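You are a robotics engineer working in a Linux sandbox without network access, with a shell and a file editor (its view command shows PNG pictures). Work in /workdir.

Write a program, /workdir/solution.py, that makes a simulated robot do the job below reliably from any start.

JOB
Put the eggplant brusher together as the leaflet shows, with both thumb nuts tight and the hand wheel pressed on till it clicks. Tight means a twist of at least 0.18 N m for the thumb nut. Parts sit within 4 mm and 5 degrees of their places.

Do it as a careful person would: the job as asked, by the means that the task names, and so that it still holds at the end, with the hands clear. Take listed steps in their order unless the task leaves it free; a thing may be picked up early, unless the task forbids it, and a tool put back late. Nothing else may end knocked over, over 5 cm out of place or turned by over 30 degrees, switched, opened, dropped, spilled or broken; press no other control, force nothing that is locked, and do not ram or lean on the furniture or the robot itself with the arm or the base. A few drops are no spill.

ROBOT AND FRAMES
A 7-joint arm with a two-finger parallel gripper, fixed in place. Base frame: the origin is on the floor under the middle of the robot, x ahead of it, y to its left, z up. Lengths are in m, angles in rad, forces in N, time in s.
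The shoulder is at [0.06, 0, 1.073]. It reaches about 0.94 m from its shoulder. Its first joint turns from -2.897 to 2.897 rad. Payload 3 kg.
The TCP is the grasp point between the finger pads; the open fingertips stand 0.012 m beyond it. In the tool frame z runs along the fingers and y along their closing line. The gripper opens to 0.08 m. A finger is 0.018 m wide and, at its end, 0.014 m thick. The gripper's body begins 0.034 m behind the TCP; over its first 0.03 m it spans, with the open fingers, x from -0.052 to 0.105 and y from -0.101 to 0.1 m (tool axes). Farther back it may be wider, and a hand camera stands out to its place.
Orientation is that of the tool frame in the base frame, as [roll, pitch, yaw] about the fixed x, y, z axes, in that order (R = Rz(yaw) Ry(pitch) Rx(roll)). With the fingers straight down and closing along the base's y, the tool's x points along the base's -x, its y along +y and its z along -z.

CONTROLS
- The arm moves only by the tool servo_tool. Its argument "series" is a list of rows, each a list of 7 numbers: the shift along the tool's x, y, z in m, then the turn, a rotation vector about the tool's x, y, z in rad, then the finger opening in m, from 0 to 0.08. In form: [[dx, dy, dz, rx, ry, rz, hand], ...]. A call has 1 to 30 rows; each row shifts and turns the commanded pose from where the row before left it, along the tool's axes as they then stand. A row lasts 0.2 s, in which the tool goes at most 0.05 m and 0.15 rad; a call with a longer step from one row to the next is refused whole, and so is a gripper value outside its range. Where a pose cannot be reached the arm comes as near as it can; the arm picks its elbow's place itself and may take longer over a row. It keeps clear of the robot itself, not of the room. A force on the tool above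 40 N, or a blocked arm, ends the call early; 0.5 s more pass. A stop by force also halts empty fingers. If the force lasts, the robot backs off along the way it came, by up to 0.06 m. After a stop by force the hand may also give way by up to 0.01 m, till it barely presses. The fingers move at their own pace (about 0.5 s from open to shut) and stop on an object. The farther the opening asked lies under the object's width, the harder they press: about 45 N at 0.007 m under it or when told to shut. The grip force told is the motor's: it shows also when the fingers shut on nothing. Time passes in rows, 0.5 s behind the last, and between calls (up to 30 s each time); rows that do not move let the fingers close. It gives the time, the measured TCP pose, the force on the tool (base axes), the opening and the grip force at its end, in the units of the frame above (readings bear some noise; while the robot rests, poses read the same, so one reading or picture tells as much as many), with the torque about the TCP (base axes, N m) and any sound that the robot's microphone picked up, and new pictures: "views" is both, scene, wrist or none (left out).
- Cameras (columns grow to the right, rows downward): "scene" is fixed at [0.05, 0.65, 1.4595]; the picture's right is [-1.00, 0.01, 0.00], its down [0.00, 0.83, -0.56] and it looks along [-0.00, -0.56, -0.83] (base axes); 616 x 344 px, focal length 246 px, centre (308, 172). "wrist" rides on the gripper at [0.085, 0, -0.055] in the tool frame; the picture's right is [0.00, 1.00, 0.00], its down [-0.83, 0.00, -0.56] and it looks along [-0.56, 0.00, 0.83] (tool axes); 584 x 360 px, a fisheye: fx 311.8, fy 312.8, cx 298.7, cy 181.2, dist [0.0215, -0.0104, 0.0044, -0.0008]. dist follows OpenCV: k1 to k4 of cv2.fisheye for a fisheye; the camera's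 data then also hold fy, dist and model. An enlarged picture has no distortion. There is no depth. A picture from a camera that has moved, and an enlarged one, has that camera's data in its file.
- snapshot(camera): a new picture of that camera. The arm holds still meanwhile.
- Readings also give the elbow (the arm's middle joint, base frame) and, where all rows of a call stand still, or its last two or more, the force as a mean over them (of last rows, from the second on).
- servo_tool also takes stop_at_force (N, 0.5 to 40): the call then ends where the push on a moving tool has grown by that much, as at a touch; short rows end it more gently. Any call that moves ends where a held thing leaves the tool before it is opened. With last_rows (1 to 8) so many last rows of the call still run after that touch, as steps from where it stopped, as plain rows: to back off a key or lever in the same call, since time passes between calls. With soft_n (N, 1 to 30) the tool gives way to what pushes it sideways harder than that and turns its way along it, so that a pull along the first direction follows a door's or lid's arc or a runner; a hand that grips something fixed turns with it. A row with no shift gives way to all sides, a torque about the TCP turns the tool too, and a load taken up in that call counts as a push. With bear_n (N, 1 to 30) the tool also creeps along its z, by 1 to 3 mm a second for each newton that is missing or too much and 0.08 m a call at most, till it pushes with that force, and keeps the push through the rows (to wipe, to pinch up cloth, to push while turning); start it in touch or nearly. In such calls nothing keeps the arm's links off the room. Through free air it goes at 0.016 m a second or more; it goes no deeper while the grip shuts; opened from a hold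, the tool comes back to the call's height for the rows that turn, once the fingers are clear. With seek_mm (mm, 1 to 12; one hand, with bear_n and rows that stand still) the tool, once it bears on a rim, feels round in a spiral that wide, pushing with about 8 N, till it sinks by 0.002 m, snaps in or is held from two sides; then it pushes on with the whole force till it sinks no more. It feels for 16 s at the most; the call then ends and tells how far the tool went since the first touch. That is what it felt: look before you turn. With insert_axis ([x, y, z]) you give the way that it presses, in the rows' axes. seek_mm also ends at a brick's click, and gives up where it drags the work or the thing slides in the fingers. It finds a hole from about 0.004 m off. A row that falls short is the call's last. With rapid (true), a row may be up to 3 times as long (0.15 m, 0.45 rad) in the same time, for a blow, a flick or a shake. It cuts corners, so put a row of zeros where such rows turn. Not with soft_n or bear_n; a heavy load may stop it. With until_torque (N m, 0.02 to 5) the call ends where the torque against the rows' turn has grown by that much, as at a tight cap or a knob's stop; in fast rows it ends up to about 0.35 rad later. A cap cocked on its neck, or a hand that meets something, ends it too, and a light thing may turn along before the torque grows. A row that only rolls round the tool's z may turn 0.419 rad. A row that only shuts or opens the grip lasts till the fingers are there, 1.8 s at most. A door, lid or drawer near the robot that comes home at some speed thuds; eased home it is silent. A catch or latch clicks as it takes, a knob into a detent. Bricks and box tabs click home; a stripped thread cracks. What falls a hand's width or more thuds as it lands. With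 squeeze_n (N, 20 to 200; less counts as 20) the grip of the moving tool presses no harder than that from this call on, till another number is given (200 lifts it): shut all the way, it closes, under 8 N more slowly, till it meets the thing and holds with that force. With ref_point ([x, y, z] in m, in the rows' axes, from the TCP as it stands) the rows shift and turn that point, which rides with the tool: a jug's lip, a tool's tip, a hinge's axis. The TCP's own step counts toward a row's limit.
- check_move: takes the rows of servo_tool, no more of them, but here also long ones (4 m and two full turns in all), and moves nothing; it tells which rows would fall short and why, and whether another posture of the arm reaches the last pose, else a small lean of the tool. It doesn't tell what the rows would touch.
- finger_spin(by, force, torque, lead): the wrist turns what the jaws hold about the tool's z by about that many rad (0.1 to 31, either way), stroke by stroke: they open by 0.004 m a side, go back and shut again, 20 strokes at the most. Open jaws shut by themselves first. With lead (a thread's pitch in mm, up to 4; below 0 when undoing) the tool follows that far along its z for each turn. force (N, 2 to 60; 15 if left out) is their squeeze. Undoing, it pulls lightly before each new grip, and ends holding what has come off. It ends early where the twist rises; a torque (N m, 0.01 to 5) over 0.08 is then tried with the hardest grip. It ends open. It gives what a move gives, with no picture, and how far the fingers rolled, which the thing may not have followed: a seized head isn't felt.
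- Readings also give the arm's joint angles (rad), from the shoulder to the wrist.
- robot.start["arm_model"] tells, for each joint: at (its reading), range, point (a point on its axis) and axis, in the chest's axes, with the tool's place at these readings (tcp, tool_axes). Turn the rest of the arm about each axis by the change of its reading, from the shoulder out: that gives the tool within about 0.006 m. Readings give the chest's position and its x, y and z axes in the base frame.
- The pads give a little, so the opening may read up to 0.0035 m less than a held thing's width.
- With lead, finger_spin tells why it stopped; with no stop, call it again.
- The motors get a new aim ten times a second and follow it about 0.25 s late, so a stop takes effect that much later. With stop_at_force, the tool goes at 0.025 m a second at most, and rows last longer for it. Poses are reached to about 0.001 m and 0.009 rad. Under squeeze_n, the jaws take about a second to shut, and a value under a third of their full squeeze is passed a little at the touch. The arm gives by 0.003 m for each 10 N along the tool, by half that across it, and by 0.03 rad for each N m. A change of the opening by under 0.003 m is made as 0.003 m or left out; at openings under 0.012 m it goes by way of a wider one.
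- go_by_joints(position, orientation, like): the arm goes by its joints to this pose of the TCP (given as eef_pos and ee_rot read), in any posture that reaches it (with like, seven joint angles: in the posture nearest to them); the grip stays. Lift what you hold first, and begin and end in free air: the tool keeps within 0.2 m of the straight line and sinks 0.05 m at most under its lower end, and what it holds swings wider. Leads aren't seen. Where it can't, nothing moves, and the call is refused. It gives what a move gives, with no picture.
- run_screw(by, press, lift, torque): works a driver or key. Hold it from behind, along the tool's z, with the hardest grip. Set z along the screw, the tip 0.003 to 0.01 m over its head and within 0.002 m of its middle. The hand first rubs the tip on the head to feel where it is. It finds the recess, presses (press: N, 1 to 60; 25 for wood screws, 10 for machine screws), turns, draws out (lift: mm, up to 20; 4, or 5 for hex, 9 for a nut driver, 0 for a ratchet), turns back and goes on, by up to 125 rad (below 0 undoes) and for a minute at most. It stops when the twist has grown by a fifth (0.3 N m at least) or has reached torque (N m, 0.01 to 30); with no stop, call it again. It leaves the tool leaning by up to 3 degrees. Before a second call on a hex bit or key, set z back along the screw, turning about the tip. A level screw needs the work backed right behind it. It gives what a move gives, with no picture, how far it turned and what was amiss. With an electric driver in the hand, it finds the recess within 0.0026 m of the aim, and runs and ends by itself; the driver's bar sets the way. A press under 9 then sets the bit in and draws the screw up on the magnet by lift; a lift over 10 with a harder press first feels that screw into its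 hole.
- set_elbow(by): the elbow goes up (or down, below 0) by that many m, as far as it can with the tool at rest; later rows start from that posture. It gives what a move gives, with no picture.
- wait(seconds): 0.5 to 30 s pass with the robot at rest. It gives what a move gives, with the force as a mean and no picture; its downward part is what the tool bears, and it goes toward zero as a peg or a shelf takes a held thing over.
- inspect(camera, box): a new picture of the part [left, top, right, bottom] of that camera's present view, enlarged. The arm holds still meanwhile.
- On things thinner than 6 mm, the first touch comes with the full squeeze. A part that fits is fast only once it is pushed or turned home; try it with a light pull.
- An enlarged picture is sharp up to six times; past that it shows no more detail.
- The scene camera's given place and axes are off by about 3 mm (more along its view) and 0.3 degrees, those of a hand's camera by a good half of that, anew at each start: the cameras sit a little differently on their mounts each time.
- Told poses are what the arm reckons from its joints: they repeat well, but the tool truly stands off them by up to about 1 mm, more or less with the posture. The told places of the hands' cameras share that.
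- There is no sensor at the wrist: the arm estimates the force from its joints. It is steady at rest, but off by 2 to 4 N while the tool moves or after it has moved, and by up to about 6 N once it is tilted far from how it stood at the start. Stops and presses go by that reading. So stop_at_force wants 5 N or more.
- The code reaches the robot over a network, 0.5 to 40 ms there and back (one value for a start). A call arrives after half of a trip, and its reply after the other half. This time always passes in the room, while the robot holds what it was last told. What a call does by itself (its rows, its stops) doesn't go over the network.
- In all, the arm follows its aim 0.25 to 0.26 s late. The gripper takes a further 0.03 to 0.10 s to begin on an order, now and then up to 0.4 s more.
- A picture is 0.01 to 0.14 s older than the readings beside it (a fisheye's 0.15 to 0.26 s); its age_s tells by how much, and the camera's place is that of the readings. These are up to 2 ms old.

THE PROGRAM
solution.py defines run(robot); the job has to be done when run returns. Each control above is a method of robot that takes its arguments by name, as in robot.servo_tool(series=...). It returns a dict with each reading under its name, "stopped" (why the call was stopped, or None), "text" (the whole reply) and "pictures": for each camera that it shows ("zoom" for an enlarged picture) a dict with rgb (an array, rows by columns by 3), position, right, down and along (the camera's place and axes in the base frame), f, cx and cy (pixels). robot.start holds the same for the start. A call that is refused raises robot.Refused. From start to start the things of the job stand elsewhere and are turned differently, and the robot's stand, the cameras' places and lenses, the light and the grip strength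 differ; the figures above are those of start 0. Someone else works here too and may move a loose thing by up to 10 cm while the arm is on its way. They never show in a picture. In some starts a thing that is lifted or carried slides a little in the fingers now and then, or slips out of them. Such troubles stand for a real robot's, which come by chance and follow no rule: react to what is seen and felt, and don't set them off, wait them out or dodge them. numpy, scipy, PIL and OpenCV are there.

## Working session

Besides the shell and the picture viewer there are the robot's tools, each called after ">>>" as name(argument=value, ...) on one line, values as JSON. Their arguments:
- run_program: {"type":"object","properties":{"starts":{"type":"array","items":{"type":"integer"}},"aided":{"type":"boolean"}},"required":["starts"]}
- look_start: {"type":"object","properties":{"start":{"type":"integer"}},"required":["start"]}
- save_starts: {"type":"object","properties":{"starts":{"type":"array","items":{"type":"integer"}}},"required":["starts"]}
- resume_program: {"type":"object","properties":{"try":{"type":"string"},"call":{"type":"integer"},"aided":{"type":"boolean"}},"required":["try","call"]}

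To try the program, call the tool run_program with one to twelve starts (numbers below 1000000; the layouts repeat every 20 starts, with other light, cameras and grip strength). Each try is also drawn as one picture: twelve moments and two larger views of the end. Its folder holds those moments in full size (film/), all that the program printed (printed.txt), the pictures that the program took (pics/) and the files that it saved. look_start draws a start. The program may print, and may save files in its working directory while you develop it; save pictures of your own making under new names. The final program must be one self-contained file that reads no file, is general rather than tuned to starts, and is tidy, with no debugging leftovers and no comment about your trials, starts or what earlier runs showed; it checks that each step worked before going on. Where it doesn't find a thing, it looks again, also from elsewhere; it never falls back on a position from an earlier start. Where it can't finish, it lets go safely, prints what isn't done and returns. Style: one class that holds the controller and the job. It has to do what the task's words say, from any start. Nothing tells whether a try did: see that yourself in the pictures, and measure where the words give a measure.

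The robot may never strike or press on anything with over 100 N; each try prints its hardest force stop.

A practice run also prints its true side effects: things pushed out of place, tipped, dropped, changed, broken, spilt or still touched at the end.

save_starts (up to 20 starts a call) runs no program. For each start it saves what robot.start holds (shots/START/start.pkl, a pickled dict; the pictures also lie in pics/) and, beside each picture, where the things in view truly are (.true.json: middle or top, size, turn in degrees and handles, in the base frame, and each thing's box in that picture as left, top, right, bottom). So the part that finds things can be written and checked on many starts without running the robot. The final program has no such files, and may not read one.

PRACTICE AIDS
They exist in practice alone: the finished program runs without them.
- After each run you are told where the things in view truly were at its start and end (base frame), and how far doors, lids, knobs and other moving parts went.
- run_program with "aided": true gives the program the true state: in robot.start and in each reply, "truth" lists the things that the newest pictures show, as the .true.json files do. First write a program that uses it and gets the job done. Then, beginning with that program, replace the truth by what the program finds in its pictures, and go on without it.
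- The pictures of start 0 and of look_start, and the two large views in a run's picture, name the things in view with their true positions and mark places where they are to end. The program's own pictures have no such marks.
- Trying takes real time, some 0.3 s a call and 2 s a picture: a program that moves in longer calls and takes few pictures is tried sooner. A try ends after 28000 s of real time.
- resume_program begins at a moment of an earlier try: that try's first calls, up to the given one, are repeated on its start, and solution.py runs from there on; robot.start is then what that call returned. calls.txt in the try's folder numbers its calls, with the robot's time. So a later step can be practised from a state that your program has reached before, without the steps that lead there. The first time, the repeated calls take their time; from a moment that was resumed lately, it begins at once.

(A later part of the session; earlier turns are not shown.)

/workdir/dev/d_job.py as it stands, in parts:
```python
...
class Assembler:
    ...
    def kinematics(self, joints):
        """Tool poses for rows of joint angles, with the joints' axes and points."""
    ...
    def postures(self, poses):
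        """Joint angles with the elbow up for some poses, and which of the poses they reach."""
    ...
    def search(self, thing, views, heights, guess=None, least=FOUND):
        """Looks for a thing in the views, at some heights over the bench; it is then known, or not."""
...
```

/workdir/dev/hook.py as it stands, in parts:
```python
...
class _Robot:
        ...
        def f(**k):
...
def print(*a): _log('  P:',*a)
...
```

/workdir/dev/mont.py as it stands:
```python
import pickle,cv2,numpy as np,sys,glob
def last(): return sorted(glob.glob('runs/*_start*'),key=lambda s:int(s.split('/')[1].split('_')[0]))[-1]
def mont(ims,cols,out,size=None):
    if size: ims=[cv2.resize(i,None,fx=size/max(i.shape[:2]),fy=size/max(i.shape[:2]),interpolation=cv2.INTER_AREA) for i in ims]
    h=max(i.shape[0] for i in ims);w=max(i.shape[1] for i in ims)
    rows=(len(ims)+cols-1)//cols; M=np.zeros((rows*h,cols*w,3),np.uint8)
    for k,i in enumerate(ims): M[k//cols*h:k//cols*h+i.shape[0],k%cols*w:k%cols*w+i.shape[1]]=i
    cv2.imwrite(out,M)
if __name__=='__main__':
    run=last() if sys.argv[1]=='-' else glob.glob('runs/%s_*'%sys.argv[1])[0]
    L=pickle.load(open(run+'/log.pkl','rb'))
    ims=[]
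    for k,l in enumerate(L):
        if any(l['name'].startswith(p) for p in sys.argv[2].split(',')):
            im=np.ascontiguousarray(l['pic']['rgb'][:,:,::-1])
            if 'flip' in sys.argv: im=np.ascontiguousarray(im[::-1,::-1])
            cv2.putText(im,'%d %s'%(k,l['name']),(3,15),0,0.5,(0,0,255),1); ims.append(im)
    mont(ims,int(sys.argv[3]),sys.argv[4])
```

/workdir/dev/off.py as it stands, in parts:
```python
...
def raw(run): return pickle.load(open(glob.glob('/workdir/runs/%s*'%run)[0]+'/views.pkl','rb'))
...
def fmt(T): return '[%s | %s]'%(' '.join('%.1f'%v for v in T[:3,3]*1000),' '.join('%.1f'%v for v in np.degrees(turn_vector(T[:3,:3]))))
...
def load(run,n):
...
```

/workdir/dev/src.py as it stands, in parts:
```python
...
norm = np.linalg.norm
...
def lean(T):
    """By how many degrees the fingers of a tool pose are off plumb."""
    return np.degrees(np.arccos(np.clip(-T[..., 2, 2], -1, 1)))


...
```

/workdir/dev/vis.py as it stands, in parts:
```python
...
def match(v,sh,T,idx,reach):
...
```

View /workdir/v/a.png

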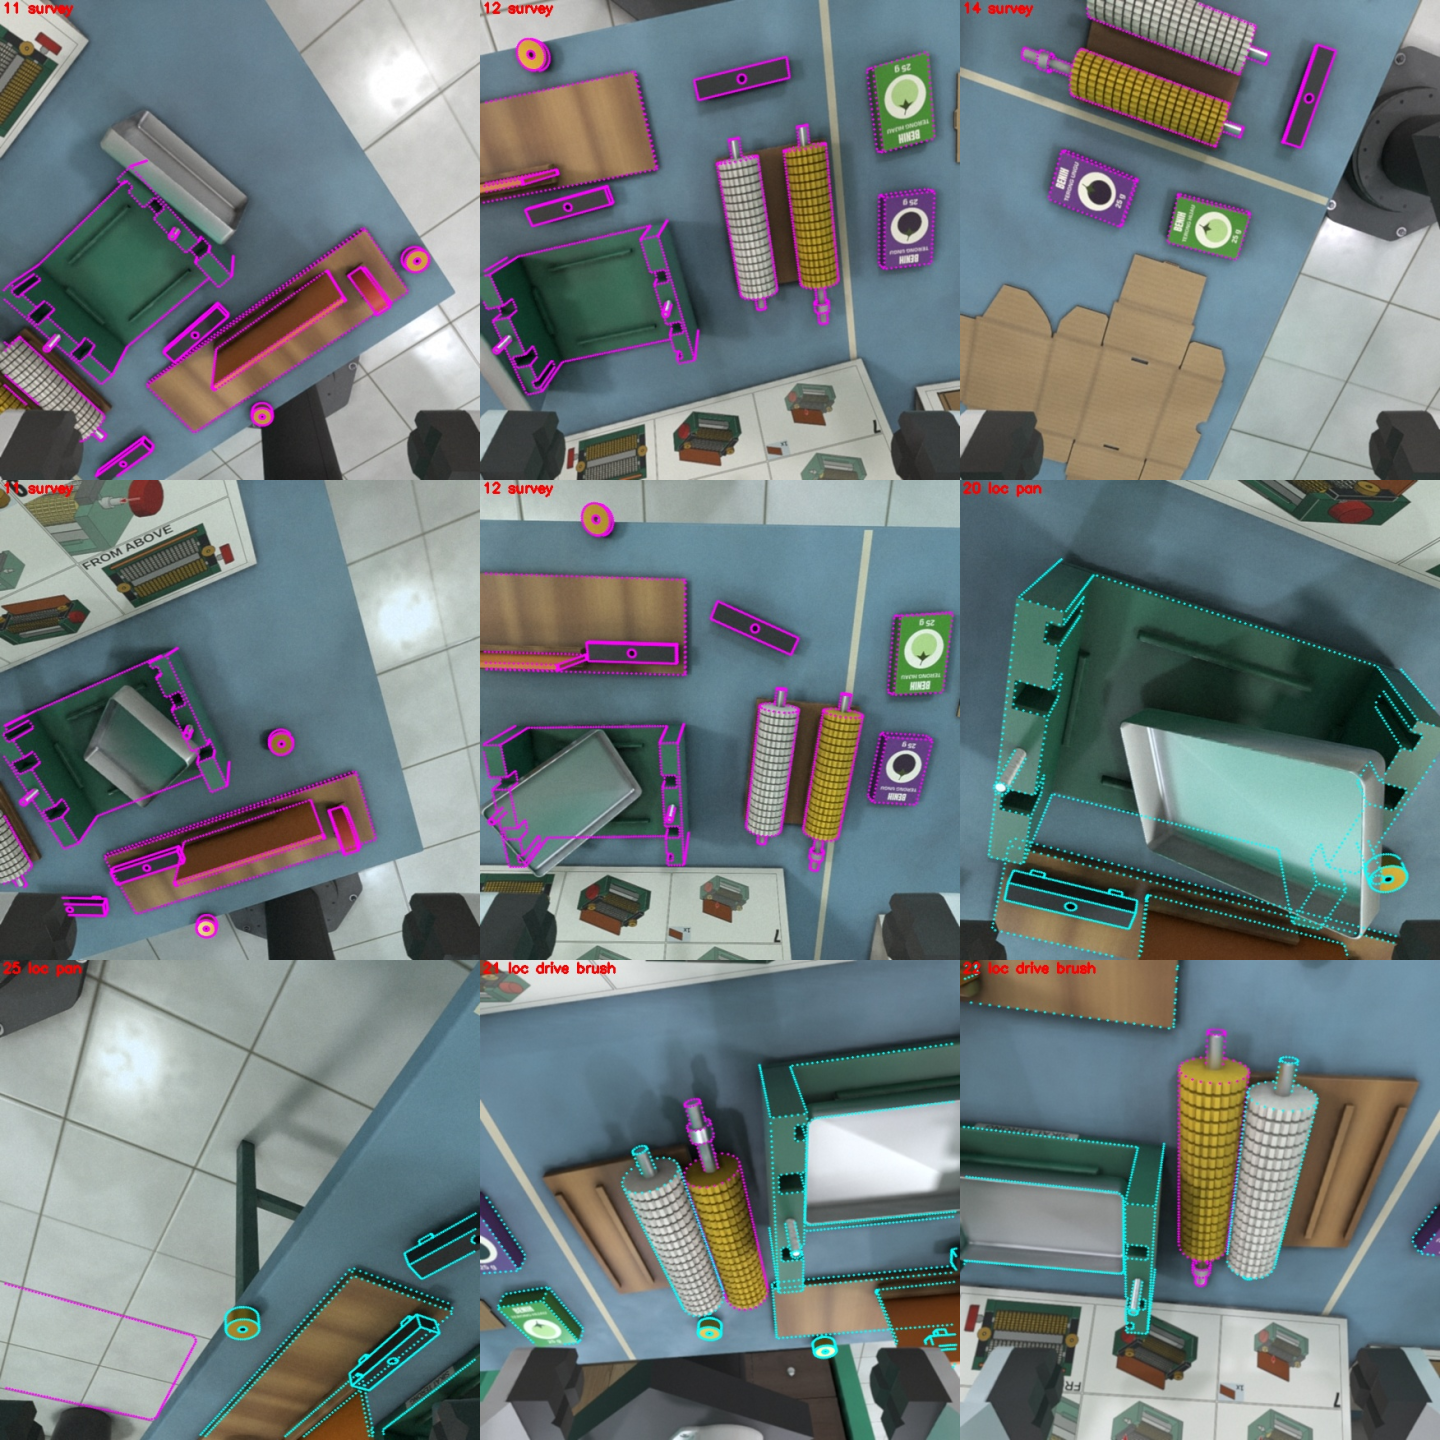

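```bash
cd /workdir; python3 - <<'E'
import glob,re,collections,os
C=collections.defaultdict(list)
for d in sorted(glob.glob('runs/0*')):
    try: L=open(d+'/log.txt').read()
    except: continue
    if 'calibrate' not in L or int(d[5:8]) in (56,): continue
    cur=None
    for l in L.split('\n'):
        m=re.match(r'--- (.*?) try',l)
        if m: cur=m[1].split()[-1]
        m=re.search(r'SLID gap \S+ \[(.*?) \| (.*?)\]',l)
        if m:
            t=max(abs(float(x)) for x in m[1].split()); r=max(abs(float(x)) for x in m[2].split())
            if t>2.5 or r>3: C[cur].append((round(t),round(r)))
for k,v in C.items(): print(k,len(v),v[:24])
E
sed -n '/check_hold #513/,$p' runs/056_start395/log.txt | cut -c1-210 | head -16;  sed -n 513,520p runs/056_start395/calls.txt | cut -c1-200
```

```text
pan 14 [(2, 4), (6, 1), (4, 1), (5, 2), (5, 1), (0, 3), (10, 1), (6, 1), (9, 6), (6, 5), (9, 1), (4, 0), (8, 5), (7, 0)]
keeper 7 [(3, 2), (8, 18), (7, 0), (11, 0), (8, 1), (3, 0), (8, 2)]
wheel 5 [(2, 3), (0, 4), (1, 4), (1, 4), (0, 5)]
guard 17 [(3, 18), (7, 0), (8, 13), (1, 6), (8, 8), (0, 9), (7, 7), (3, 2), (1, 4), (4, 1), (2, 4), (3, 1), (7, 29), (4, 1), (3, 1), (11, 20), (7, 8)]
nut 9 [(3, 1), (3, 1), (6, 0), (4, 1), (4, 1), (5, 1), (4, 1), (4, 0), (4, 0)]
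brush 2 [(0, 3), (6, 0)]
  check_hold #513-515 0.3s REF gap 11.5 [-0.2 0.2 1.0 | 0.1 0.1 -0.1] q0.86 d109
  check_hold #518-520 0.3s firm gap 11.5 [-0.2 0.4 0.2 | -0.0 -0.0 0.2] q0.95 d110
set_down #516-525 0.4s 
locate #525-532 7.4s keeper tilt 90.0 z 9.0 err [-0.5  0.1  0.6] d112
plan_seat #532-532 0.0s keeper none
plan_seat #532-532 0.3s keeper cost 69 lean 45/45 at [ 0.  6. 20.] margin 12.0/8.0
plan_aside #532-532 0.5s keeper cost 248 lean 45/45 at [-8. 10. 14.] margin 5.0/8.0
  still_there #535-537 0.1s [0.0 -0.9 -0.8 | -0.2 -0.0 -0.0]q0.80 f0.73 seen 0.94 d113
  check_hold #540-542 0.2s REF gap 12.0 [-0.4 0.3 0.2 | -0.0 -1.0 -0.0] q0.86 d114
   #544 servo_tool: out of reach, approached as far as the arm can: row 20 (row 20: the arm would meet the robot's body; short by 0.002 m and 0.105 rad)
  check_hold #544-546 0.3s firm gap 12.0 [-0.4 -0.0 -0.2 | 0.1 -0.4 -0.1] q0.93 d115
   #547 servo_tool: out of reach, approached as far as the arm can: row 1 (row 1: the arm would meet the robot's body; short by 0.004 m and 0.07 rad)
   #550 servo_tool: out of reach, approached as far as the arm can: row 2 (row 2: the arm would meet the robot's body; short by 0.004 m and 0.0 rad)
set_down #543-550 SETBACK the hand fell short of its aim
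lay_aside #532-550 SETBACK the hand fell short of its aim
  P: the hand fell short of its aim
513 992.8 s servo_tool
514 993.8 s wait
515 993.8 s inspect
516 996.0 s servo_tool
517 1002.7 s servo_tool
518 1003.4 s servo_tool
519 1004.4 s wait
520 1004.4 s inspect
```

```bash
cd /workdir; sed -n '/lay_aside #532/,$p' runs/056_start395/log.txt | cut -c1-250 | head -12; grep -l "robot's body" runs/*/log.txt; grep -h -o "(row [0-9]*: [a-z' ]*" runs/*/log.txt | cut -d: -f2 | sort | uniq -c; python3 - <<'E'
exec(open('/workdir/dev/off.py').read())
R=raw('056_start395'); a=load('056_start395',344)
for r in R:
    if r['n']>536:
        T=r['tool']; j,f=a.postures(T[None]); pts=a.kinematics(j)[2][0]
        print(r['n'],fmt(T),np.round(T[:3,2],2),np.round(T[:3,0],2),f,np.round(j[0],2),np.round(pts[5],3))
print(a.arm['range'],np.round(a.arm['point'],3),a.chest)
E
```

```text
lay_aside #532-550 SETBACK the hand fell short of its aim
  P: the hand fell short of its aim
   #554 servo_tool: out of reach, approached as far as the arm can: row 2 (row 2: joint 1, 7 at its end (1 is at the shoulder); short by 0.022 m and 0.0 rad)
recover #550-554 SETBACK the hand fell short of its aim
  P: the hand fell short of its aim
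   #555 servo_tool: out of reach, approached as far as the arm can: row 1 (row 1: joint 1, 7 at its end (1 is at the shoulder); short by 0.02 m and 0.0 rad)
recover #554-555 SETBACK the hand fell short of its aim
  P: the hand fell short of its aim
   #556 servo_tool: out of reach, approached as far as the arm can: row 1 (row 1: joint 1, 7 at its end (1 is at the shoulder); short by 0.02 m and 0.0 rad)
recover #555-556 SETBACK the hand fell short of its aim
  P: the hand fell short of its aim
   #557 servo_tool: out of reach, approached as far as the arm can: row 1 (row 1: joint 1, 7 at its end (1 is at the shoulder); short by 0.02 m and 0.0 rad)
runs/025_start224/log.txt
runs/031_start249/log.txt
runs/039_start301/log.txt
runs/042_start303/log.txt
runs/056_start395/log.txt
     37  joint 
      9  the arm is stretched
      7  the arm would meet the robot's body
537 [288.1 374.3 815.5 | -28.3 -132.5 -11.8] [-0.65  0.29 -0.71] [-0.65  0.29  0.71] [ True] [0.79 0.38 0.   2.36 0.92 0.99 0.46] [0.355 0.301 1.017]
542 [271.3 383.6 757.2 | -27.8 -132.6 -11.7] [-0.65  0.29 -0.71] [-0.65  0.28  0.71] [ True] [0.85 0.53 0.01 2.31 1.02 0.91 0.37] [0.339 0.319 0.962]
546 [258.4 386.6 816.2 | 6.1 139.8 -11.9] [ 0.63 -0.18 -0.76] [-0.77  0.02 -0.64] [ True] [ 2.43  0.61 -1.07  2.58 -0.5   0.38  1.98] [0.145 0.343 1.005]
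[[-2.86234, 2.86234], [-1.72788, 1.72788], [-2.86234, 2.86234], [0.10472, 3.03687], [-2.86234, 2.86234], [-0.57596, 3.12414], [-3.64774, 2.07694]] [[ 0.06   0.     0.   ]
 [ 0.06   0.     0.   ]
 [-0.001 -0.008  0.31 ]
 [ 0.08   0.003  0.326]
 [ 0.459  0.054  0.238]
 [ 0.459  0.054  0.238]
 [ 0.546  0.065  0.132]] [-1.0000e-04  1.0000e-04  1.0731e+00]
```

View /workdir/runs/056_start395/film.png

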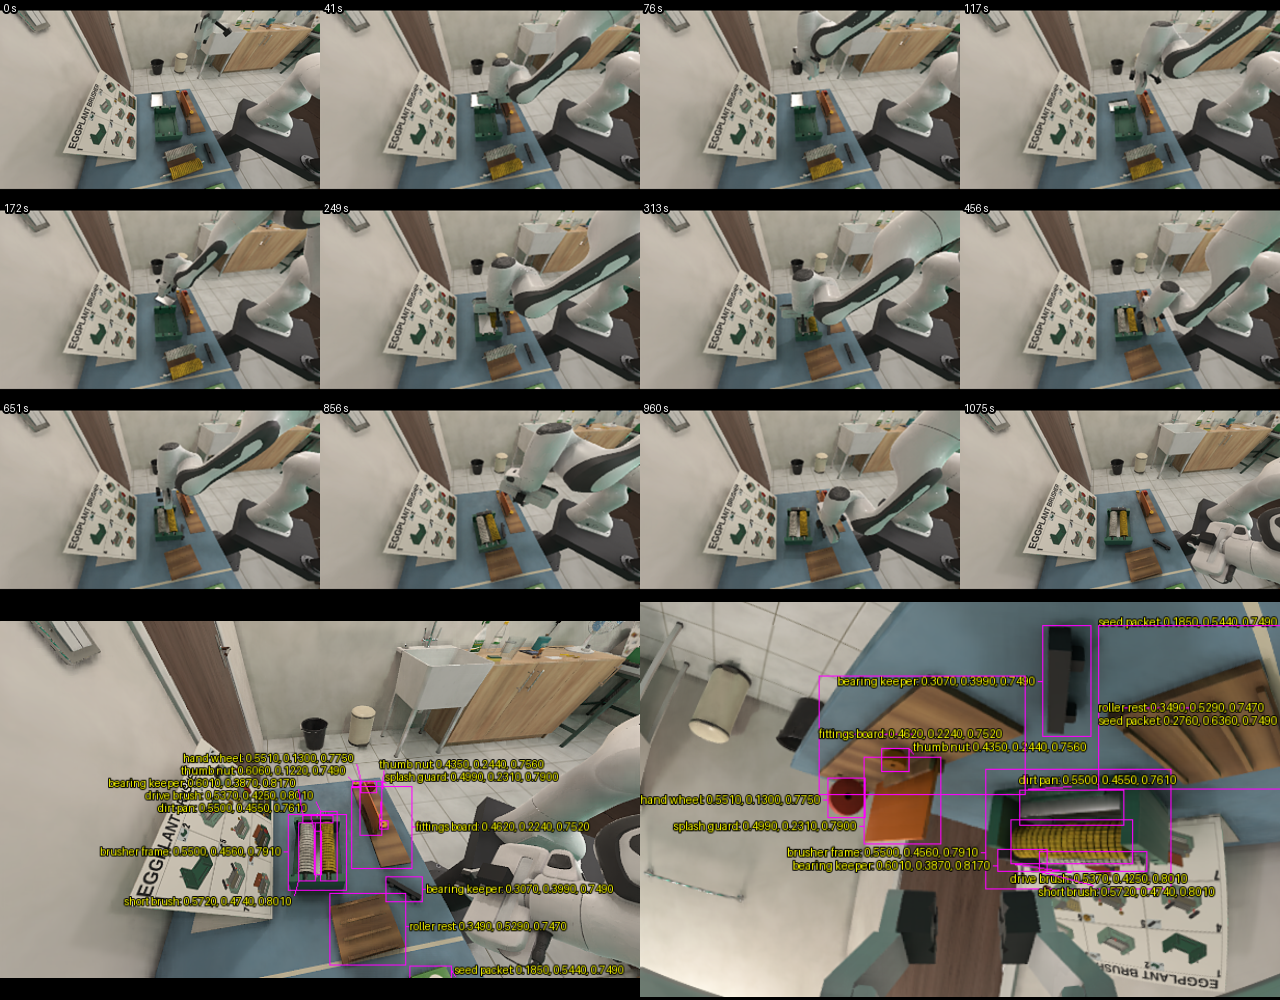

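```bash
cd /workdir; export OMP_NUM_THREADS=1; grep "out of reach\|REFUSED" runs/0[2-5]*/log.txt | grep -v 056_start395 | sed 's/servo_tool: out of reach, approached as far as the arm can//; s/runs.//; s/.log.txt//' | cut -c1-190 | head -40; cat > dev/w5.py <<'E'
exec(open('/workdir/dev/off.py').read())
out=[]
for d in sorted(glob.glob('/workdir/runs/05[46]*')):
    run=d.split('/')[-1]; R=raw(run); a=load(run,min(int(f.split('_')[-1][:-4]) for f in glob.glob(d+'/state_*')))
    T=np.array([r['tool'] for r in R]); j,f=a.postures(T); pts=a.kinematics(j)[2]
    r=norm((pts[:,5]-a.shoulder)[:,:2],axis=1); rt=norm((T[:,:3,3]-a.shoulder)[:,:2],axis=1)
    out+=[(x,y,abs(q[2]),q[3],q[5],t[2,3],lean(t),R[i]['n'],int(run[-3:])) for i,(x,y,q,t) in enumerate(zip(r,rt,j,T))]
out=np.array(out); np.set_printoptions(suppress=True,precision=2,linewidth=150)
print(np.percentile(out[:,:7],[0,1,5,50,95,99,100],axis=0)); print(out[np.argsort(out[:,0])[:8]]); print(out[np.argsort(-out[:,2])[:8]])
E
python3 dev/w5.py
```

```text
025_start221:   #307 : row 1 (row 1: joint 7 at its end (1 is at the shoulder); short by 0.004 m and 0.0 rad)
025_start221:   #308 : row 1 (row 1: joint 7 at its end (1 is at the shoulder); short by 0.005 m and 0.0 rad)
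025_start221:   #309 : row 1 (row 1: joint 7 at its end (1 is at the shoulder); short by 0.032 m and 0.0 rad)
025_start221:   #310 : row 1 (row 1: joint 7 at its end (1 is at the shoulder); short by 0.005 m and 0.0 rad)
025_start221:   #311 : row 1 (row 1: joint 7 at its end (1 is at the shoulder); short by 0.032 m and 0.0 rad)
025_start221:   #312 : row 1 (row 1: joint 7 at its end (1 is at the shoulder); short by 0.005 m and 0.0 rad)
025_start221:   #313 : row 1 (row 1: joint 7 at its end (1 is at the shoulder); short by 0.032 m and 0.0 rad)
025_start221:   #314 : row 1 (row 1: joint 7 at its end (1 is at the shoulder); short by 0.005 m and 0.0 rad)
025_start221:   #315 : row 1 (row 1: joint 7 at its end (1 is at the shoulder); short by 0.032 m and 0.0 rad)
025_start221:   #316 : row 1 (row 1: joint 7 at its end (1 is at the shoulder); short by 0.004 m and 0.0 rad)
025_start221:   #317 : row 1 (row 1: joint 7 at its end (1 is at the shoulder); short by 0.032 m and 0.0 rad)
025_start221:   #318 : row 1 (row 1: joint 7 at its end (1 is at the shoulder); short by 0.029 m and 0.0 rad)
025_start224:   #4 go_by_joints REFUSED it found no way there; nothing moved
025_start224:   #8 go_by_joints REFUSED it found no way there; nothing moved
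025_start224:   #12 go_by_joints REFUSED it found no way there; nothing moved
025_start224:   #22 go_by_joints REFUSED it found no way there; nothing moved
025_start224:   #29 go_by_joints REFUSED it found no way there; nothing moved
025_start224:   #30 : row 13 (row 13: the arm would meet the robot's body; short by 0.034 m and 0.07 rad)
029_start243:   #652 : row 2 (row 2: the arm is stretched; short by 0.018 m and 0.0 rad)
029_start243:   #656 : row 1 (row 1: the arm is stretched; short by 0.004 m and 0.0 rad)
029_start243:   #659 : row 5 (row 5: the arm is stretched; short by 0.005 m and 0.0 rad)
029_start243:   #662 : row 4 (row 4: the arm is stretched; short by 0.005 m and 0.0 rad)
029_start243:   #665 : row 5 (row 5: the arm is stretched; short by 0.005 m and 0.0 rad)
029_start243:   #668 : row 4 (row 4: the arm is stretched; short by 0.005 m and 0.0 rad)
029_start243:   #671 : row 3 (row 3: the arm is stretched; short by 0.005 m and 0.0 rad)
029_start243:   #674 : row 4 (row 4: the arm is stretched; short by 0.005 m and 0.0 rad)
031_start249:   #4 go_by_joints REFUSED it found no way there; nothing moved
031_start249:   #5 : row 7 (row 7: the arm would meet the robot's body; short by 0.04 m and 0.087 rad)
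032_start268:   #359 : row 9 (row 9: the arm is stretched; short by 0.005 m and 0.0 rad)
032_start268:   #393 go_by_joints REFUSED it found no way there; nothing moved
035_start277:   #240 : row 3 (row 3: joint 6 at its end (1 is at the shoulder); short by 0.002 m and 0.07 rad)
035_start277:   #241 : row 3 (row 3: joint 6 at its end (1 is at the shoulder); short by 0.003 m and 0.0 rad)
039_start301:   #4 go_by_joints REFUSED it found no way there; nothing moved
039_start301:   #5 : row 7 (row 7: the arm would meet the robot's body; short by 0.04 m and 0.087 rad)
041_start295:   #546 go_by_joints REFUSED it found no way there; nothing moved
041_start295:   #578 go_by_joints REFUSED it found no way there; nothing moved
042_start303:   #4 go_by_joints REFUSED it found no way there; nothing moved
042_start303:   #5 : row 6 (row 6: the arm would meet the robot's body; short by 0.03 m and 0.07 rad)
051_start343:   #4 go_by_joints REFUSED it found no way there; nothing moved
051_start347:   #269 : row 9 (row 9: joint 1, 7 at its end (1 is at the shoulder); short by 0.004 m and 0.07 rad)
[[ 0.21  0.3   0.    0.74 -0.39  0.75  0.02]
 [ 0.25  0.35  0.    0.79  0.1   0.76  0.02]
 [ 0.33  0.42  0.    0.95  0.36  0.77  0.09]
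 [ 0.53  0.62  0.    1.83  0.92  0.95  0.35]
 [ 0.69  0.78  0.14  2.64  1.54  1.15 29.88]
 [ 0.7   0.8   1.43  2.88  1.66  1.15 55.31]
 [ 0.71  0.82  1.61  2.93  1.99  1.25 60.62]]
[[  0.21   0.3    0.     2.92   0.92   0.99   0.09 125.   397.  ]
 [  0.23   0.32   0.     2.88   0.91   1.     0.31 128.   397.  ]
 [  0.23   0.35   0.     2.93   0.62   0.98   9.63 418.   386.  ]
 [  0.23   0.32   0.     2.93   0.74   0.95   0.35 233.   390.  ]
 [  0.23   0.32   0.     2.93   0.74   0.95   0.31 277.   379.  ]
 [  0.23   0.32   0.     2.92   0.73   0.95   0.25 777.   399.  ]
 [  0.23   0.32   0.     2.92   0.74   0.95   0.25 251.   390.  ]
 [  0.24   0.32   0.     2.92   0.74   0.95   0.29 305.   390.  ]]
[[  0.49   0.61   1.61   1.86   1.13   1.15  13.29 489.   390.  ]
 [  0.49   0.61   1.6    1.85   1.14   1.15  13.07 546.   387.  ]
 [  0.49   0.61   1.6    1.85   1.13   1.15  13.18 686.   387.  ]
 [  0.51   0.62   1.52   1.78   1.15   1.15  13.24 531.   387.  ]
 [  0.51   0.62   1.52   1.78   1.15   1.15  13.18 671.   387.  ]
 [  0.52   0.63   1.49   1.76   1.15   1.15  13.41 646.   399.  ]
 [  0.52   0.63   1.49   1.75   1.16   1.15  13.29 405.   399.  ]
 [  0.52   0.63   1.48   1.75   1.17   1.15  13.01 977.   399.  ]]
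```

```bash
cd /workdir && ls && cat mk.sh && wc -l dev/a_geometry.py dev/b_parts.py dev/c_vision.py dev/d_job.py && sed -n 1,420p dev/d_job.py
```

```text
__pycache__
dev
mk.sh
pics
rs.sh
runs
shots
solution.py
start0
v
#!/bin/sh
cd /workdir; cat dev/a_geometry.py dev/b_parts.py dev/c_vision.py dev/d_job.py > dev/src.py
if [ "$1" = final ]; then cp dev/src.py solution.py; else cat dev/src.py dev/hook.py $1 > solution.py; fi
python3 -m py_compile solution.py
   171 dev/a_geometry.py
   208 dev/b_parts.py
   457 dev/c_vision.py
  1295 dev/d_job.py
  2131 total

# ---------------------------------------------------------------- the controller and the job

USUAL_BENCH = 0.74  # only where the search begins; the height is then measured
TRAVEL = 0.15  # the hand and its load cross the bench this high
ELBOW_BEND = 0.74  # the elbow is never asked to stretch straighter than this
RESERVE = 0.004  # reach kept in hand, since a part never sits in the fingers quite as planned
TRIES = 10
MOST_MOVES = 20  # how often one part may be moved about on the bench
PITCH = 1.0  # mm, of the studs
TWIST = 0.3  # N m, safely above what counts as tight
LIFTS = np.arange(0, 0.08, 0.015)[:, None] * UP
FRAME_DRAG = 0.095  # the radius at which the bench's friction acts on the frame


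class Setback(Exception):
    """A step went wrong in a way that a new look and another try may mend."""


class Assembler:
    def __init__(self, robot):
        self.robot = robot
        self.state = robot.start
        self.aim = self.tool
        self.opening = min(self.state["finger_gap"], 0.08)
        self.arm = robot.start["arm_model"]
        self.chest = np.array(robot.start["chest position"])
        self.shoulder = self.chest + self.arm["point"][1]
        self.lens = robot.start["pictures"]["wrist"]
        axes = np.array([self.lens["right"], self.lens["down"], self.lens["along"]]).T
        self.camera = inv(self.tool) @ pose(self.lens["position"], turn(turn_vector(axes)))
        self.facing = np.degrees(np.arctan2(*(self.tool[:3, 3] - self.shoulder)[1::-1]))
        self.mount = np.eye(4)
        self.gains = None
        self.bench = USUAL_BENCH
        self.centre = None  # where the frame stood at first, in the midst of the kit
        self.station = None  # where the robot last left the frame
        self.outline = None
        self.things = [Bag(name=name, kind=PARTS[name], T=None, seat=None, home=None, dropped=False, trail=[],
                           missed=[], reserve=RESERVE) for name in KIT]
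        self.frame, self.guard, self.board = self.things[:3]
        self.leaflet = Bag(name="leaflet", kind=LEAFLET, T=None)
        self.fixtures = []
        self.area = None
        self.tries = 0
        self.held = None
        self.hold = None
        self.clicked = False

    # ------------------------------------------------------------ moving the arm

    @property
    def tool(self):
        return pose(self.state["eef_pos"], Rotation.from_euler("xyz", self.state["ee_rot"]).as_matrix())

    def call(self, control, **arguments):
        self.state = getattr(self.robot, control)(**arguments)
        self.clicked |= any(sound in str(self.state.get("heard")) for sound in ("snap", "click"))
        if self.held and self.state["finger_gap"] < self.hold.gap - min(0.004, 0.6 * self.hold.gap):
            self.aim = self.tool
            self.lose_hold()
        return self.state["stopped"]

    def lose_hold(self):
        thing, self.held = self.held, None
        thing.T, thing.dropped = None, True
        raise Setback(f"the {thing.name} slipped out of the fingers")

    def follow(self, targets, step=0.04, **options):
        """Moves the tool straight from pose to pose; tells why it stopped, if it did."""
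        path = []
        for start, target in zip([self.aim, *targets], targets):
            way, swing = target[:3, 3] - start[:3, 3], turn_vector(start[:3, :3].T @ target[:3, :3])
            count = int(max(norm(way) / step, norm(swing) / 0.13)) + 1
            path += [blend(start, target, (i + 1) / count) for i in range(count)]
        for first in range(0, len(path), 30):
            rows = []
            for T in path[first:first + 30]:
                change = inv(self.aim) @ T
                row = np.round(np.r_[change[:3, 3], turn_vector(change[:3, :3])], 4)
                self.aim = self.aim @ pose(row[:3], turn(row[3:]))
                rows.append(row.tolist() + [self.opening])
            stopped = self.call("servo_tool", series=rows, **options)
            if stopped:
                self.aim = self.tool
                return stopped
        return None

    def glide(self, target, **options):
        """Moves the tool straight to a pose; tells whether it got there without a stop."""
        start = self.aim
        stopped = self.follow([target], **options)
        if stopped and "row's line" in stopped:
            way = target[:3, 3] - start[:3, 3]
            self.aim = blend(start, target, (self.tool[:3, 3] - start[:3, 3]) @ way / max(way @ way, 1e-9))
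        return not stopped

    def move(self, target, **options):
        if not self.glide(target, **options):
            raise Setback("the hand was stopped on its way")
        if norm(self.tool[:3, 3] - target[:3, 3]) > 0.012:
            self.aim = self.tool
            raise Setback("the hand fell short of its aim")

    def creep(self, target):
        """A move close to things, which ends at a touch."""
        self.move(target, step=0.005, stop_at_force=9)

    def settle(self):
        """Lets the arm come to rest in free air; if it stands off its aim, the next move makes up for that."""
        self.call("wait", seconds=0.5)
        if norm(self.tool[:3, 3] - self.aim[:3, 3]) > 0.8 * MM:
            self.aim = pose(self.tool[:3, 3], self.aim[:3, :3])
        if norm(turn_vector(self.tool[:3, :3].T @ self.aim[:3, :3])) > 0.012:
            self.aim = pose(self.aim[:3, 3], self.tool[:3, :3])

    def set_opening(self, opening):
        self.opening = float(np.clip(opening, 0, 0.08))
        for _ in range(2):
            self.call("servo_tool", series=[[0, 0, 0, 0, 0, 0, self.opening]] * 2)
            if abs(self.state["finger_gap"] - self.opening) < 0.003 or not opening and self.state["finger_force"] > 15:
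                break

    def raised(self, poses, laden=True):
        """The poses lifted till the hand is at the travelling height, and if laden also what it holds."""
        body = [(hand(0.08), np.eye(4))] + ([(self.held.kind.blocks, self.hold.T)] if self.held and laden else [])
        lowest = (poses[..., 2, :3] @ block_corners(gather(body)).reshape(-1, 3).T).min(-1) + poses[..., 2, 3]
        return shifted(poses, np.maximum(self.bench + TRAVEL - lowest, 0)[..., None] * UP)

    def climb(self, start):
        """The way from a pose up to the travelling height; at full stretch the arm draws in as it goes."""
        above = self.raised(start)
        if self.reaches(above[None])[0]:
            return [above]
        inward = unit((self.shoulder - start[:3, 3]) * (1, 1, 0))
        rungs = np.array([[shifted(blend(start, above, share), back * inward) for back in np.arange(0, 0.1, 0.006)]
                          for share in (0.25, 0.5, 0.75, 1)])
        fine = self.reaches(rungs.reshape(-1, 4, 4)).reshape(4, -1)
        return list(rungs[range(4), fine.argmax(1)])

    def rise(self):
        if self.raised(self.aim)[2, 3] > self.aim[2, 3] + 0.003:
            for T in self.climb(self.aim):
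                self.move(T)

    def travel(self, target):
        """Up, across by the joints, and down to a pose."""
        self.rise()
        *below, above = self.climb(target)
        joints, _ = self.postures(above[None])
        try:
            stopped = self.call("go_by_joints", position=above[:3, 3].tolist(), like=joints[0].tolist(),
                                orientation=Rotation.from_matrix(above[:3, :3]).as_euler("xyz").tolist())
            self.aim = self.tool
        except self.robot.Refused:
            stopped = not self.glide(above)
        if stopped:
            raise Setback("the arm was stopped on its way across")
        if above[2, 3] > target[2, 3] + 0.002:
            for T in below[::-1] + [target]:
                self.move(T)

    def carry(self, target):
        """Takes the held thing straight across till it hovers over a pose, no higher than the things below call for."""
        joints, goal = np.array(self.state["joint angles"]), self.postures(target[None])[0][0]
        way = target[:3, 3] - self.aim[:3, 3]
        shares = np.linspace(0, 1, 3 + int(max(norm(way) / 0.015, np.abs(goal - joints).max() / 0.12)))[:, None]
        path = self.kinematics(joints + shares * (goal - joints))[0]
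        path[:, :3, 3] = self.aim[:3, 3] + shares * (way + 0.025 * UP)
        path[0], path[-1] = self.aim, shifted(target, 0.025 * UP)
        around = self.obstacles(path[:, :3, 3])
        lifts = np.zeros(len(path))
        for lift in np.arange(0, 0.2, 0.01):
            poses = shifted(path, lift * UP)
            lifts[(clearance(poses, hand(self.hold.gap), around) < 0.012)
                  | (clearance(poses @ self.hold.T, self.held.kind.blocks, around) < 0.012)] = lift + 0.01
        lifts = np.minimum(np.maximum.accumulate(np.r_[lifts[1:], 0].clip(lifts)),
                           np.maximum.accumulate(np.r_[0, lifts[:-1]].clip(lifts)[::-1])[::-1])
        path = shifted(path, lifts[:, None] * UP)
        if not self.reaches(path).all() or self.follow(path):
            self.travel(path[-1])

    def kinematics(self, joints):
        """Tool poses for rows of joint angles, with the joints' axes and points."""
        T = np.tile(pose(self.chest), (len(joints), 1, 1))
        axes, points = [], []
        for i in range(7):
            axis, point = unit(np.array(self.arm["axis"][i])), np.array(self.arm["point"][i])
            axes.append(T[:, :3, :3] @ axis)
            points.append(T[:, :3, :3] @ point + T[:, :3, 3])
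            step = np.tile(np.eye(4), (len(joints), 1, 1))
            step[:, :3, :3] = turn((joints[:, i, None] - self.arm["at"][i]) * axis)
            step[:, :3, 3] = point - step[:, :3, :3] @ point
            T = T @ step
        return T @ pose(self.arm["tcp"], np.array(self.arm["tool_axes"]).T), np.stack(axes, 1), np.stack(points, 1)

    def postures(self, poses):
        """Joint angles with the elbow up for some poses, and which of the poses they reach."""
        low, high = (np.array(self.arm["range"]) + (0.1, -0.1)).T
        low[3] = ELBOW_BEND
        wrist = poses[:, :3, 3] - 0.2 * poses[:, :3, 2] - self.shoulder
        joints = np.tile([0.0, 0.3, 0.0, 1.8, 0.0, 1.0, 0.0], (len(poses), 1))
        joints[:, 0] = np.arctan2(wrist[:, 1], wrist[:, 0])
        middle = (low[6] + high[6]) / 2
        heading = np.arctan2(-poses[:, 0, 1], poses[:, 1, 1])
        joints[:, 6] = (joints[:, 0] - heading - middle + np.pi) % (2 * np.pi) - np.pi + middle
        for _ in range(30):
            T, axes, points = self.kinematics(joints)
            swing = turn_vector(poses[:, :3, :3] @ T[:, :3, :3].swapaxes(1, 2))
            error = np.c_[poses[:, :3, 3] - T[:, :3, 3], 0.3 * swing]
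            J = np.concatenate([np.cross(axes, T[:, None, :3, 3] - points), 0.3 * axes], 2)
            pull = J @ error[..., None]
            stuck = (joints <= low) & (pull[..., 0] < 0) | (joints >= high) & (pull[..., 0] > 0)
            damping = np.array([1, 1, 100, 1, 1, 1, 1]) * 1e-4 + stuck
            step = np.linalg.solve(J @ J.swapaxes(1, 2) + damping[:, None] * np.eye(7), pull)[..., 0]
            joints = np.clip(joints + step / np.maximum(np.abs(step).max(1, keepdims=True) / 0.4, 1), low, high)
        fine = norm(error, axis=1) < MM
        deep = fine & (points[:, 5, 2] < self.bench + 0.17)
        if deep.any():
            wrists = np.array([pose(point) for point in points[deep, 5]])
            fine[deep] = clearance(wrists, WRIST, self.obstacles(points[deep, 5])) > 0
        return joints, fine

    def reaches(self, *paths):
        """For stacks of poses of equal length: where all of them can be reached."""
        return self.postures(np.concatenate(paths))[1].reshape(len(paths), -1).all(0)

    # ------------------------------------------------------------ what stands where

    def others(self, *but):
        """The things whose places are known, with the seated ones where the frame now has them."""
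        for thing in self.things:
            if thing.seat:
                thing.T = None if self.frame.T is None else self.frame.T @ thing.home
        return [t for t in self.things + self.fixtures + [self.leaflet]
                if t.T is not None and t is not self.held and not any(t is b for b in but)]

    def carried(self, thing):
        """A thing, with the parts that are seated on it."""
        return [thing] + [t for t in self.things if t.seat and thing is self.frame]

    def beside(self, thing):
        return self.others(*self.carried(thing))

    def obstacles(self, near, *but, dip=0):
        """The bench and the blocks within the hand's sweep of some points; dip: mm of room under the bench's edge."""
        bench = [(blocks([(-2000, 2000, -2000, 2000, -100, -dip)]), pose(self.bench * UP))]
        if dip:
            middle, (length, width), yaw = cv2.minAreaRect(self.outline * 1000)
            top = blocks([(-length / 2 - 6, length / 2 + 6, -width / 2 - 6, width / 2 + 6, -100, 0)])
            bench.append((top, drawn(*middle, self.bench / MM, angles(z=yaw))))
        around = gather(bench + [(t.kind.blocks, t.T) for t in self.others(*but)])
        close = norm(around.centres[:, None] - np.atleast_2d(near), axis=2).min(1) - norm(around.halves, axis=1) < 0.25
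        return Bag(centres=around.centres[close], halves=around.halves[close], axes=around.axes[close])

    def picture(self, point, half):
        """An enlarged picture from where the hand is, reaching about half a width round a point."""
        self.settle()
        x, y, z = apply(inv(self.tool @ self.camera), point)
        off_axis = np.arctan2(np.hypot(x, y), z) * unit(np.array([x, y]))
        pixel = self.lens["f"] * off_axis + (self.lens["cx"], self.lens["cy"])
        size = np.array(self.lens["rgb"].shape[1::-1])
        side = np.clip(self.lens["f"] * np.arctan2(half, norm([x, y, z])), 25, size[1] / 2)
        pixel = np.clip(pixel, side, size - side)
        reply = self.robot.inspect(camera="wrist", box=[int(v) for v in np.r_[pixel - side, pixel + side]])
        picture = reply["pictures"]["zoom"]
        if self.gains is None:
            self.gains = white_balance(picture["rgb"])
        if self.gains is None:
            return None
        near = gather([(blocks(fingers(self.state["finger_gap"])), self.tool)])
        view = make_view(picture, self.gains, self.mount, near)
        self.mark_field(view)
        return view

    def mark_field(self, view):
        """Marks the part of a view where loose things can be: the bench before the leaflet."""
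        pixels = np.stack(np.meshgrid(np.arange(0, view.shape[1], 4), np.arange(0, view.shape[0], 4)), -1)
        points = on_level(view, pixels, self.bench + 0.01)
        field = np.ones(pixels.shape[:2], bool) if self.outline is None else self.on_bench(points, -0.01)
        if self.leaflet.T is not None:
            field &= (points - self.leaflet.T[:3, 3]) @ np.cross(UP, self.leaflet.T[:3, 0]) < 0.03
            field &= ~paint(view.shape, outlines(view, LEAFLET, self.leaflet.T))[::4, ::4]
        view.field = cv2.resize(np.uint8(field), view.shape[::-1]) > 0

    def on_bench(self, points, margin):
        return inset(self.outline, points) > margin

    def ground(self, thing):
        """The height of the bench under a thing, or of the board if the thing's middle is over that."""
        if self.board.T is not None:
            slab = apply(self.board.T, self.board.kind.corners)
            if inset(hull(slab), apply(thing.T, thing.kind.middle)) > 0:
                return self.bench + self.board.kind.height
        return self.bench

    def viewpoints(self, points, distance, elevation, count, but=(), start=0):
        """Tool poses that see some points well and from different sides; start turns the first one (degrees)."""
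        centre = points.mean(0)
        outward = np.degrees(np.arctan2(*(centre - self.shoulder)[1::-1]))
        options = np.array(list(product(range(-180, 180, 15), (0, 9, -9, 18, -18))), float)
        poses = []
        for heading, steeper in options:
            R = angles(z=outward + heading) @ angles(y=min(elevation + steeper, 88) + 90) @ angles(z=90)
            poses.append(pose(centre - distance * R[:, 2], R @ angles(x=-5)) @ inv(self.camera))
        poses = np.array(poses)
        around = self.obstacles(centre + 0.1 * UP, *but)
        fine = self.reaches(poses, self.raised(poses)) & (clearance(poses, hand(0.08), around) > 0.025)
        if not fine.any():
            return []
        options, poses = options[fine], poses[fine]
        hidden = [behind_blocks(around, points, (T @ self.camera)[:3, 3]).mean() for T in poses]
        cost = 150 * np.array(hidden) + np.abs(options[:, 1])
        apart = np.abs((options[:, 0] - start - 75 * self.tries + 180) % 360 - 180)
        chosen = [np.argmin(cost + 0.2 * apart)]
        while len(chosen) < count:
            apart = np.abs((options[:, :1] - options[chosen, 0] + 180) % 360 - 180).min(1)
            chosen.append(np.argmin(cost + np.maximum(100 - apart, 0) + 0.1 * np.abs(options[:, 0])))
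        return poses[sorted(set(chosen), key=lambda i: options[i, 0])]

    def look(self, points, half, distance, elevation, count=1, **choice):
        points = np.atleast_2d(points)
        views = []
        for T in self.viewpoints(points, distance, elevation, count, **choice):
            self.travel(T)
            views.append(self.picture(points.mean(0), half))
        return [v for v in views if v]

    def look_at(self, thing, least=0.0):
        """Two close views of a thing from different sides; other ones at each try."""
        self.set_opening(0.08)
        return self.look(apply(thing.T, thing.kind.corners), max(thing.kind.size / 2 + 0.06, least), 0.3,
                         61 - 10 * (self.tries % 2), 2, but=self.carried(thing), start=50)

    def remeasure(self, thing, views, spread):
        others = self.beside(thing)
        maps = [shrink(v, thing.kind, others, apply(thing.T, thing.kind.corners)[:, 2].min()) for v in views]
        return measure(views, maps, thing.kind, thing.T, others, spread)

    def search(self, thing, views, heights, guess=None, least=FOUND):
        """Looks for a thing in the views, at some heights over the bench; it is then known, or not."""
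        flat = thing.name in ("frame", "board", "packet")
        find = detect(views, thing.kind, self.beside(thing), self.bench + (0 if flat else heights[0]),
                      LEVEL if flat else LOOSE, (0,) if flat else heights - heights[0], guess, least, thing.dropped,
                      thing.missed if least < SURE else (), self.station if thing is self.frame else None)
        thing.T = find.T if find and self.on_bench(apply(find.T, thing.kind.middle), -0.01) else None
        return thing.T is not None

    def update(self, views, *but):
        """Checks the loose things that the views show; tells whether one is not where it was."""
        gone = []
        for thing in self.things:
            if thing.T is None or thing.seat or any(thing is b for b in but):
                continue
            centre = apply(thing.T, thing.kind.middle)
            beyond = thing.kind.size / 4
            if not any(in_picture(v, project(v, centre), -beyond * pixels_per_m(v, centre)) for v in views):
                continue
            fit = self.remeasure(thing, views, STANDING if thing.name in ("frame", "board") else KNOWN)
            if fit.denied:
                gone.append(thing)
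            elif fit.seen > 0.4 and fit.score > FOUND:
                thing.T = fit.T
        for thing in gone:
            thing.T = None
        return bool(gone)

    def find_frame(self):
        """Wide looks round the robot, till the frame shows with the bench round it."""
        ring = np.array([angles(z=a)[:, 0] * 0.135 for a in range(0, 360, 10)])
        for swing in (0, 40, -40, 80, -80, 120, -120):
            outward = angles(z=self.facing + swing + 13 * self.tries)[:, 0]
            self.gains = None
            views = self.look((self.shoulder + 0.62 * outward) * (1, 1, 0) + self.bench * UP, 0.42, 0.62, 68)
            self.chart(views)
            find = detect(views, self.frame.kind, [], self.bench, (20, 20, 20, 0.1, 0.1, 10))
            self.outline = self.gains = None
            if find and find.score > SURE and has_colour(views, "bench", apply(find.T, ring)).mean() > 0.15:
                self.frame.T = find.T
                return views
        raise Setback("the frame is not in sight")

    def calibrate(self):
        """Measures the frame, the bench's height and the camera's mount together, from views all round and a touch."""
        kind = self.frame.kind
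        views = self.look(apply(self.frame.T, kind.corners), 0.16, 0.36, 61, 4, but=[self.frame])
        find = detect(views, kind, [], self.frame.T[2, 3], (10, 10, 10, 0.1, 0.1, 10), np.arange(-0.06, 0.061, 0.006))
        if not find:
            self.frame.T = None
            raise Setback("the frame is not where it was")
        T = find.T
        for touched in (False, True):
            self.mount = np.eye(4)
            for view in views:
                view.T = view.told
            T, quality = fit_edges(views, kind, T, T, (5, 5, 0.01 if touched else 5, 0.01, 0.01, 2), [],
                                   (6, 4, 3, 2, 1.5, 1, 0.7, 0.5, 0.5), self.mount)
            self.frame.T, self.bench = T, T[2, 3]
            if quality < 0.5:
                raise Setback("the views of the frame disagree")
            if not touched:
                T = shifted(T, self.touch_wall() * UP)

    def touch_wall(self):
        """Feels for the top of a wall of the frame; how far above the seen place it is."""
        spots = np.array([self.frame.T @ drawn(x, y, 87, angles(z=z) @ DOWN)
                          for x, y, z in product((87, -87), (-52, 44), (0, 180))])
        spots = spots[self.reaches(spots, self.raised(spots))]
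        if not len(spots):
            raise Setback("the frame is out of reach")
        spot = min(spots, key=lambda T: norm(T[:3, 3] - self.shoulder))
        self.set_opening(0)
        self.travel(shifted(spot, 0.04 * UP))
        self.creep(shifted(spot, 0.007 * UP))
        touched = not self.glide(shifted(spot, -0.01 * UP), step=0.001, stop_at_force=6)
        above = self.tool[2, 3] - spot[2, 3]
        self.rise()
        self.set_opening(0.08)
        if not touched:
            raise Setback("the frame's wall was not felt")
```

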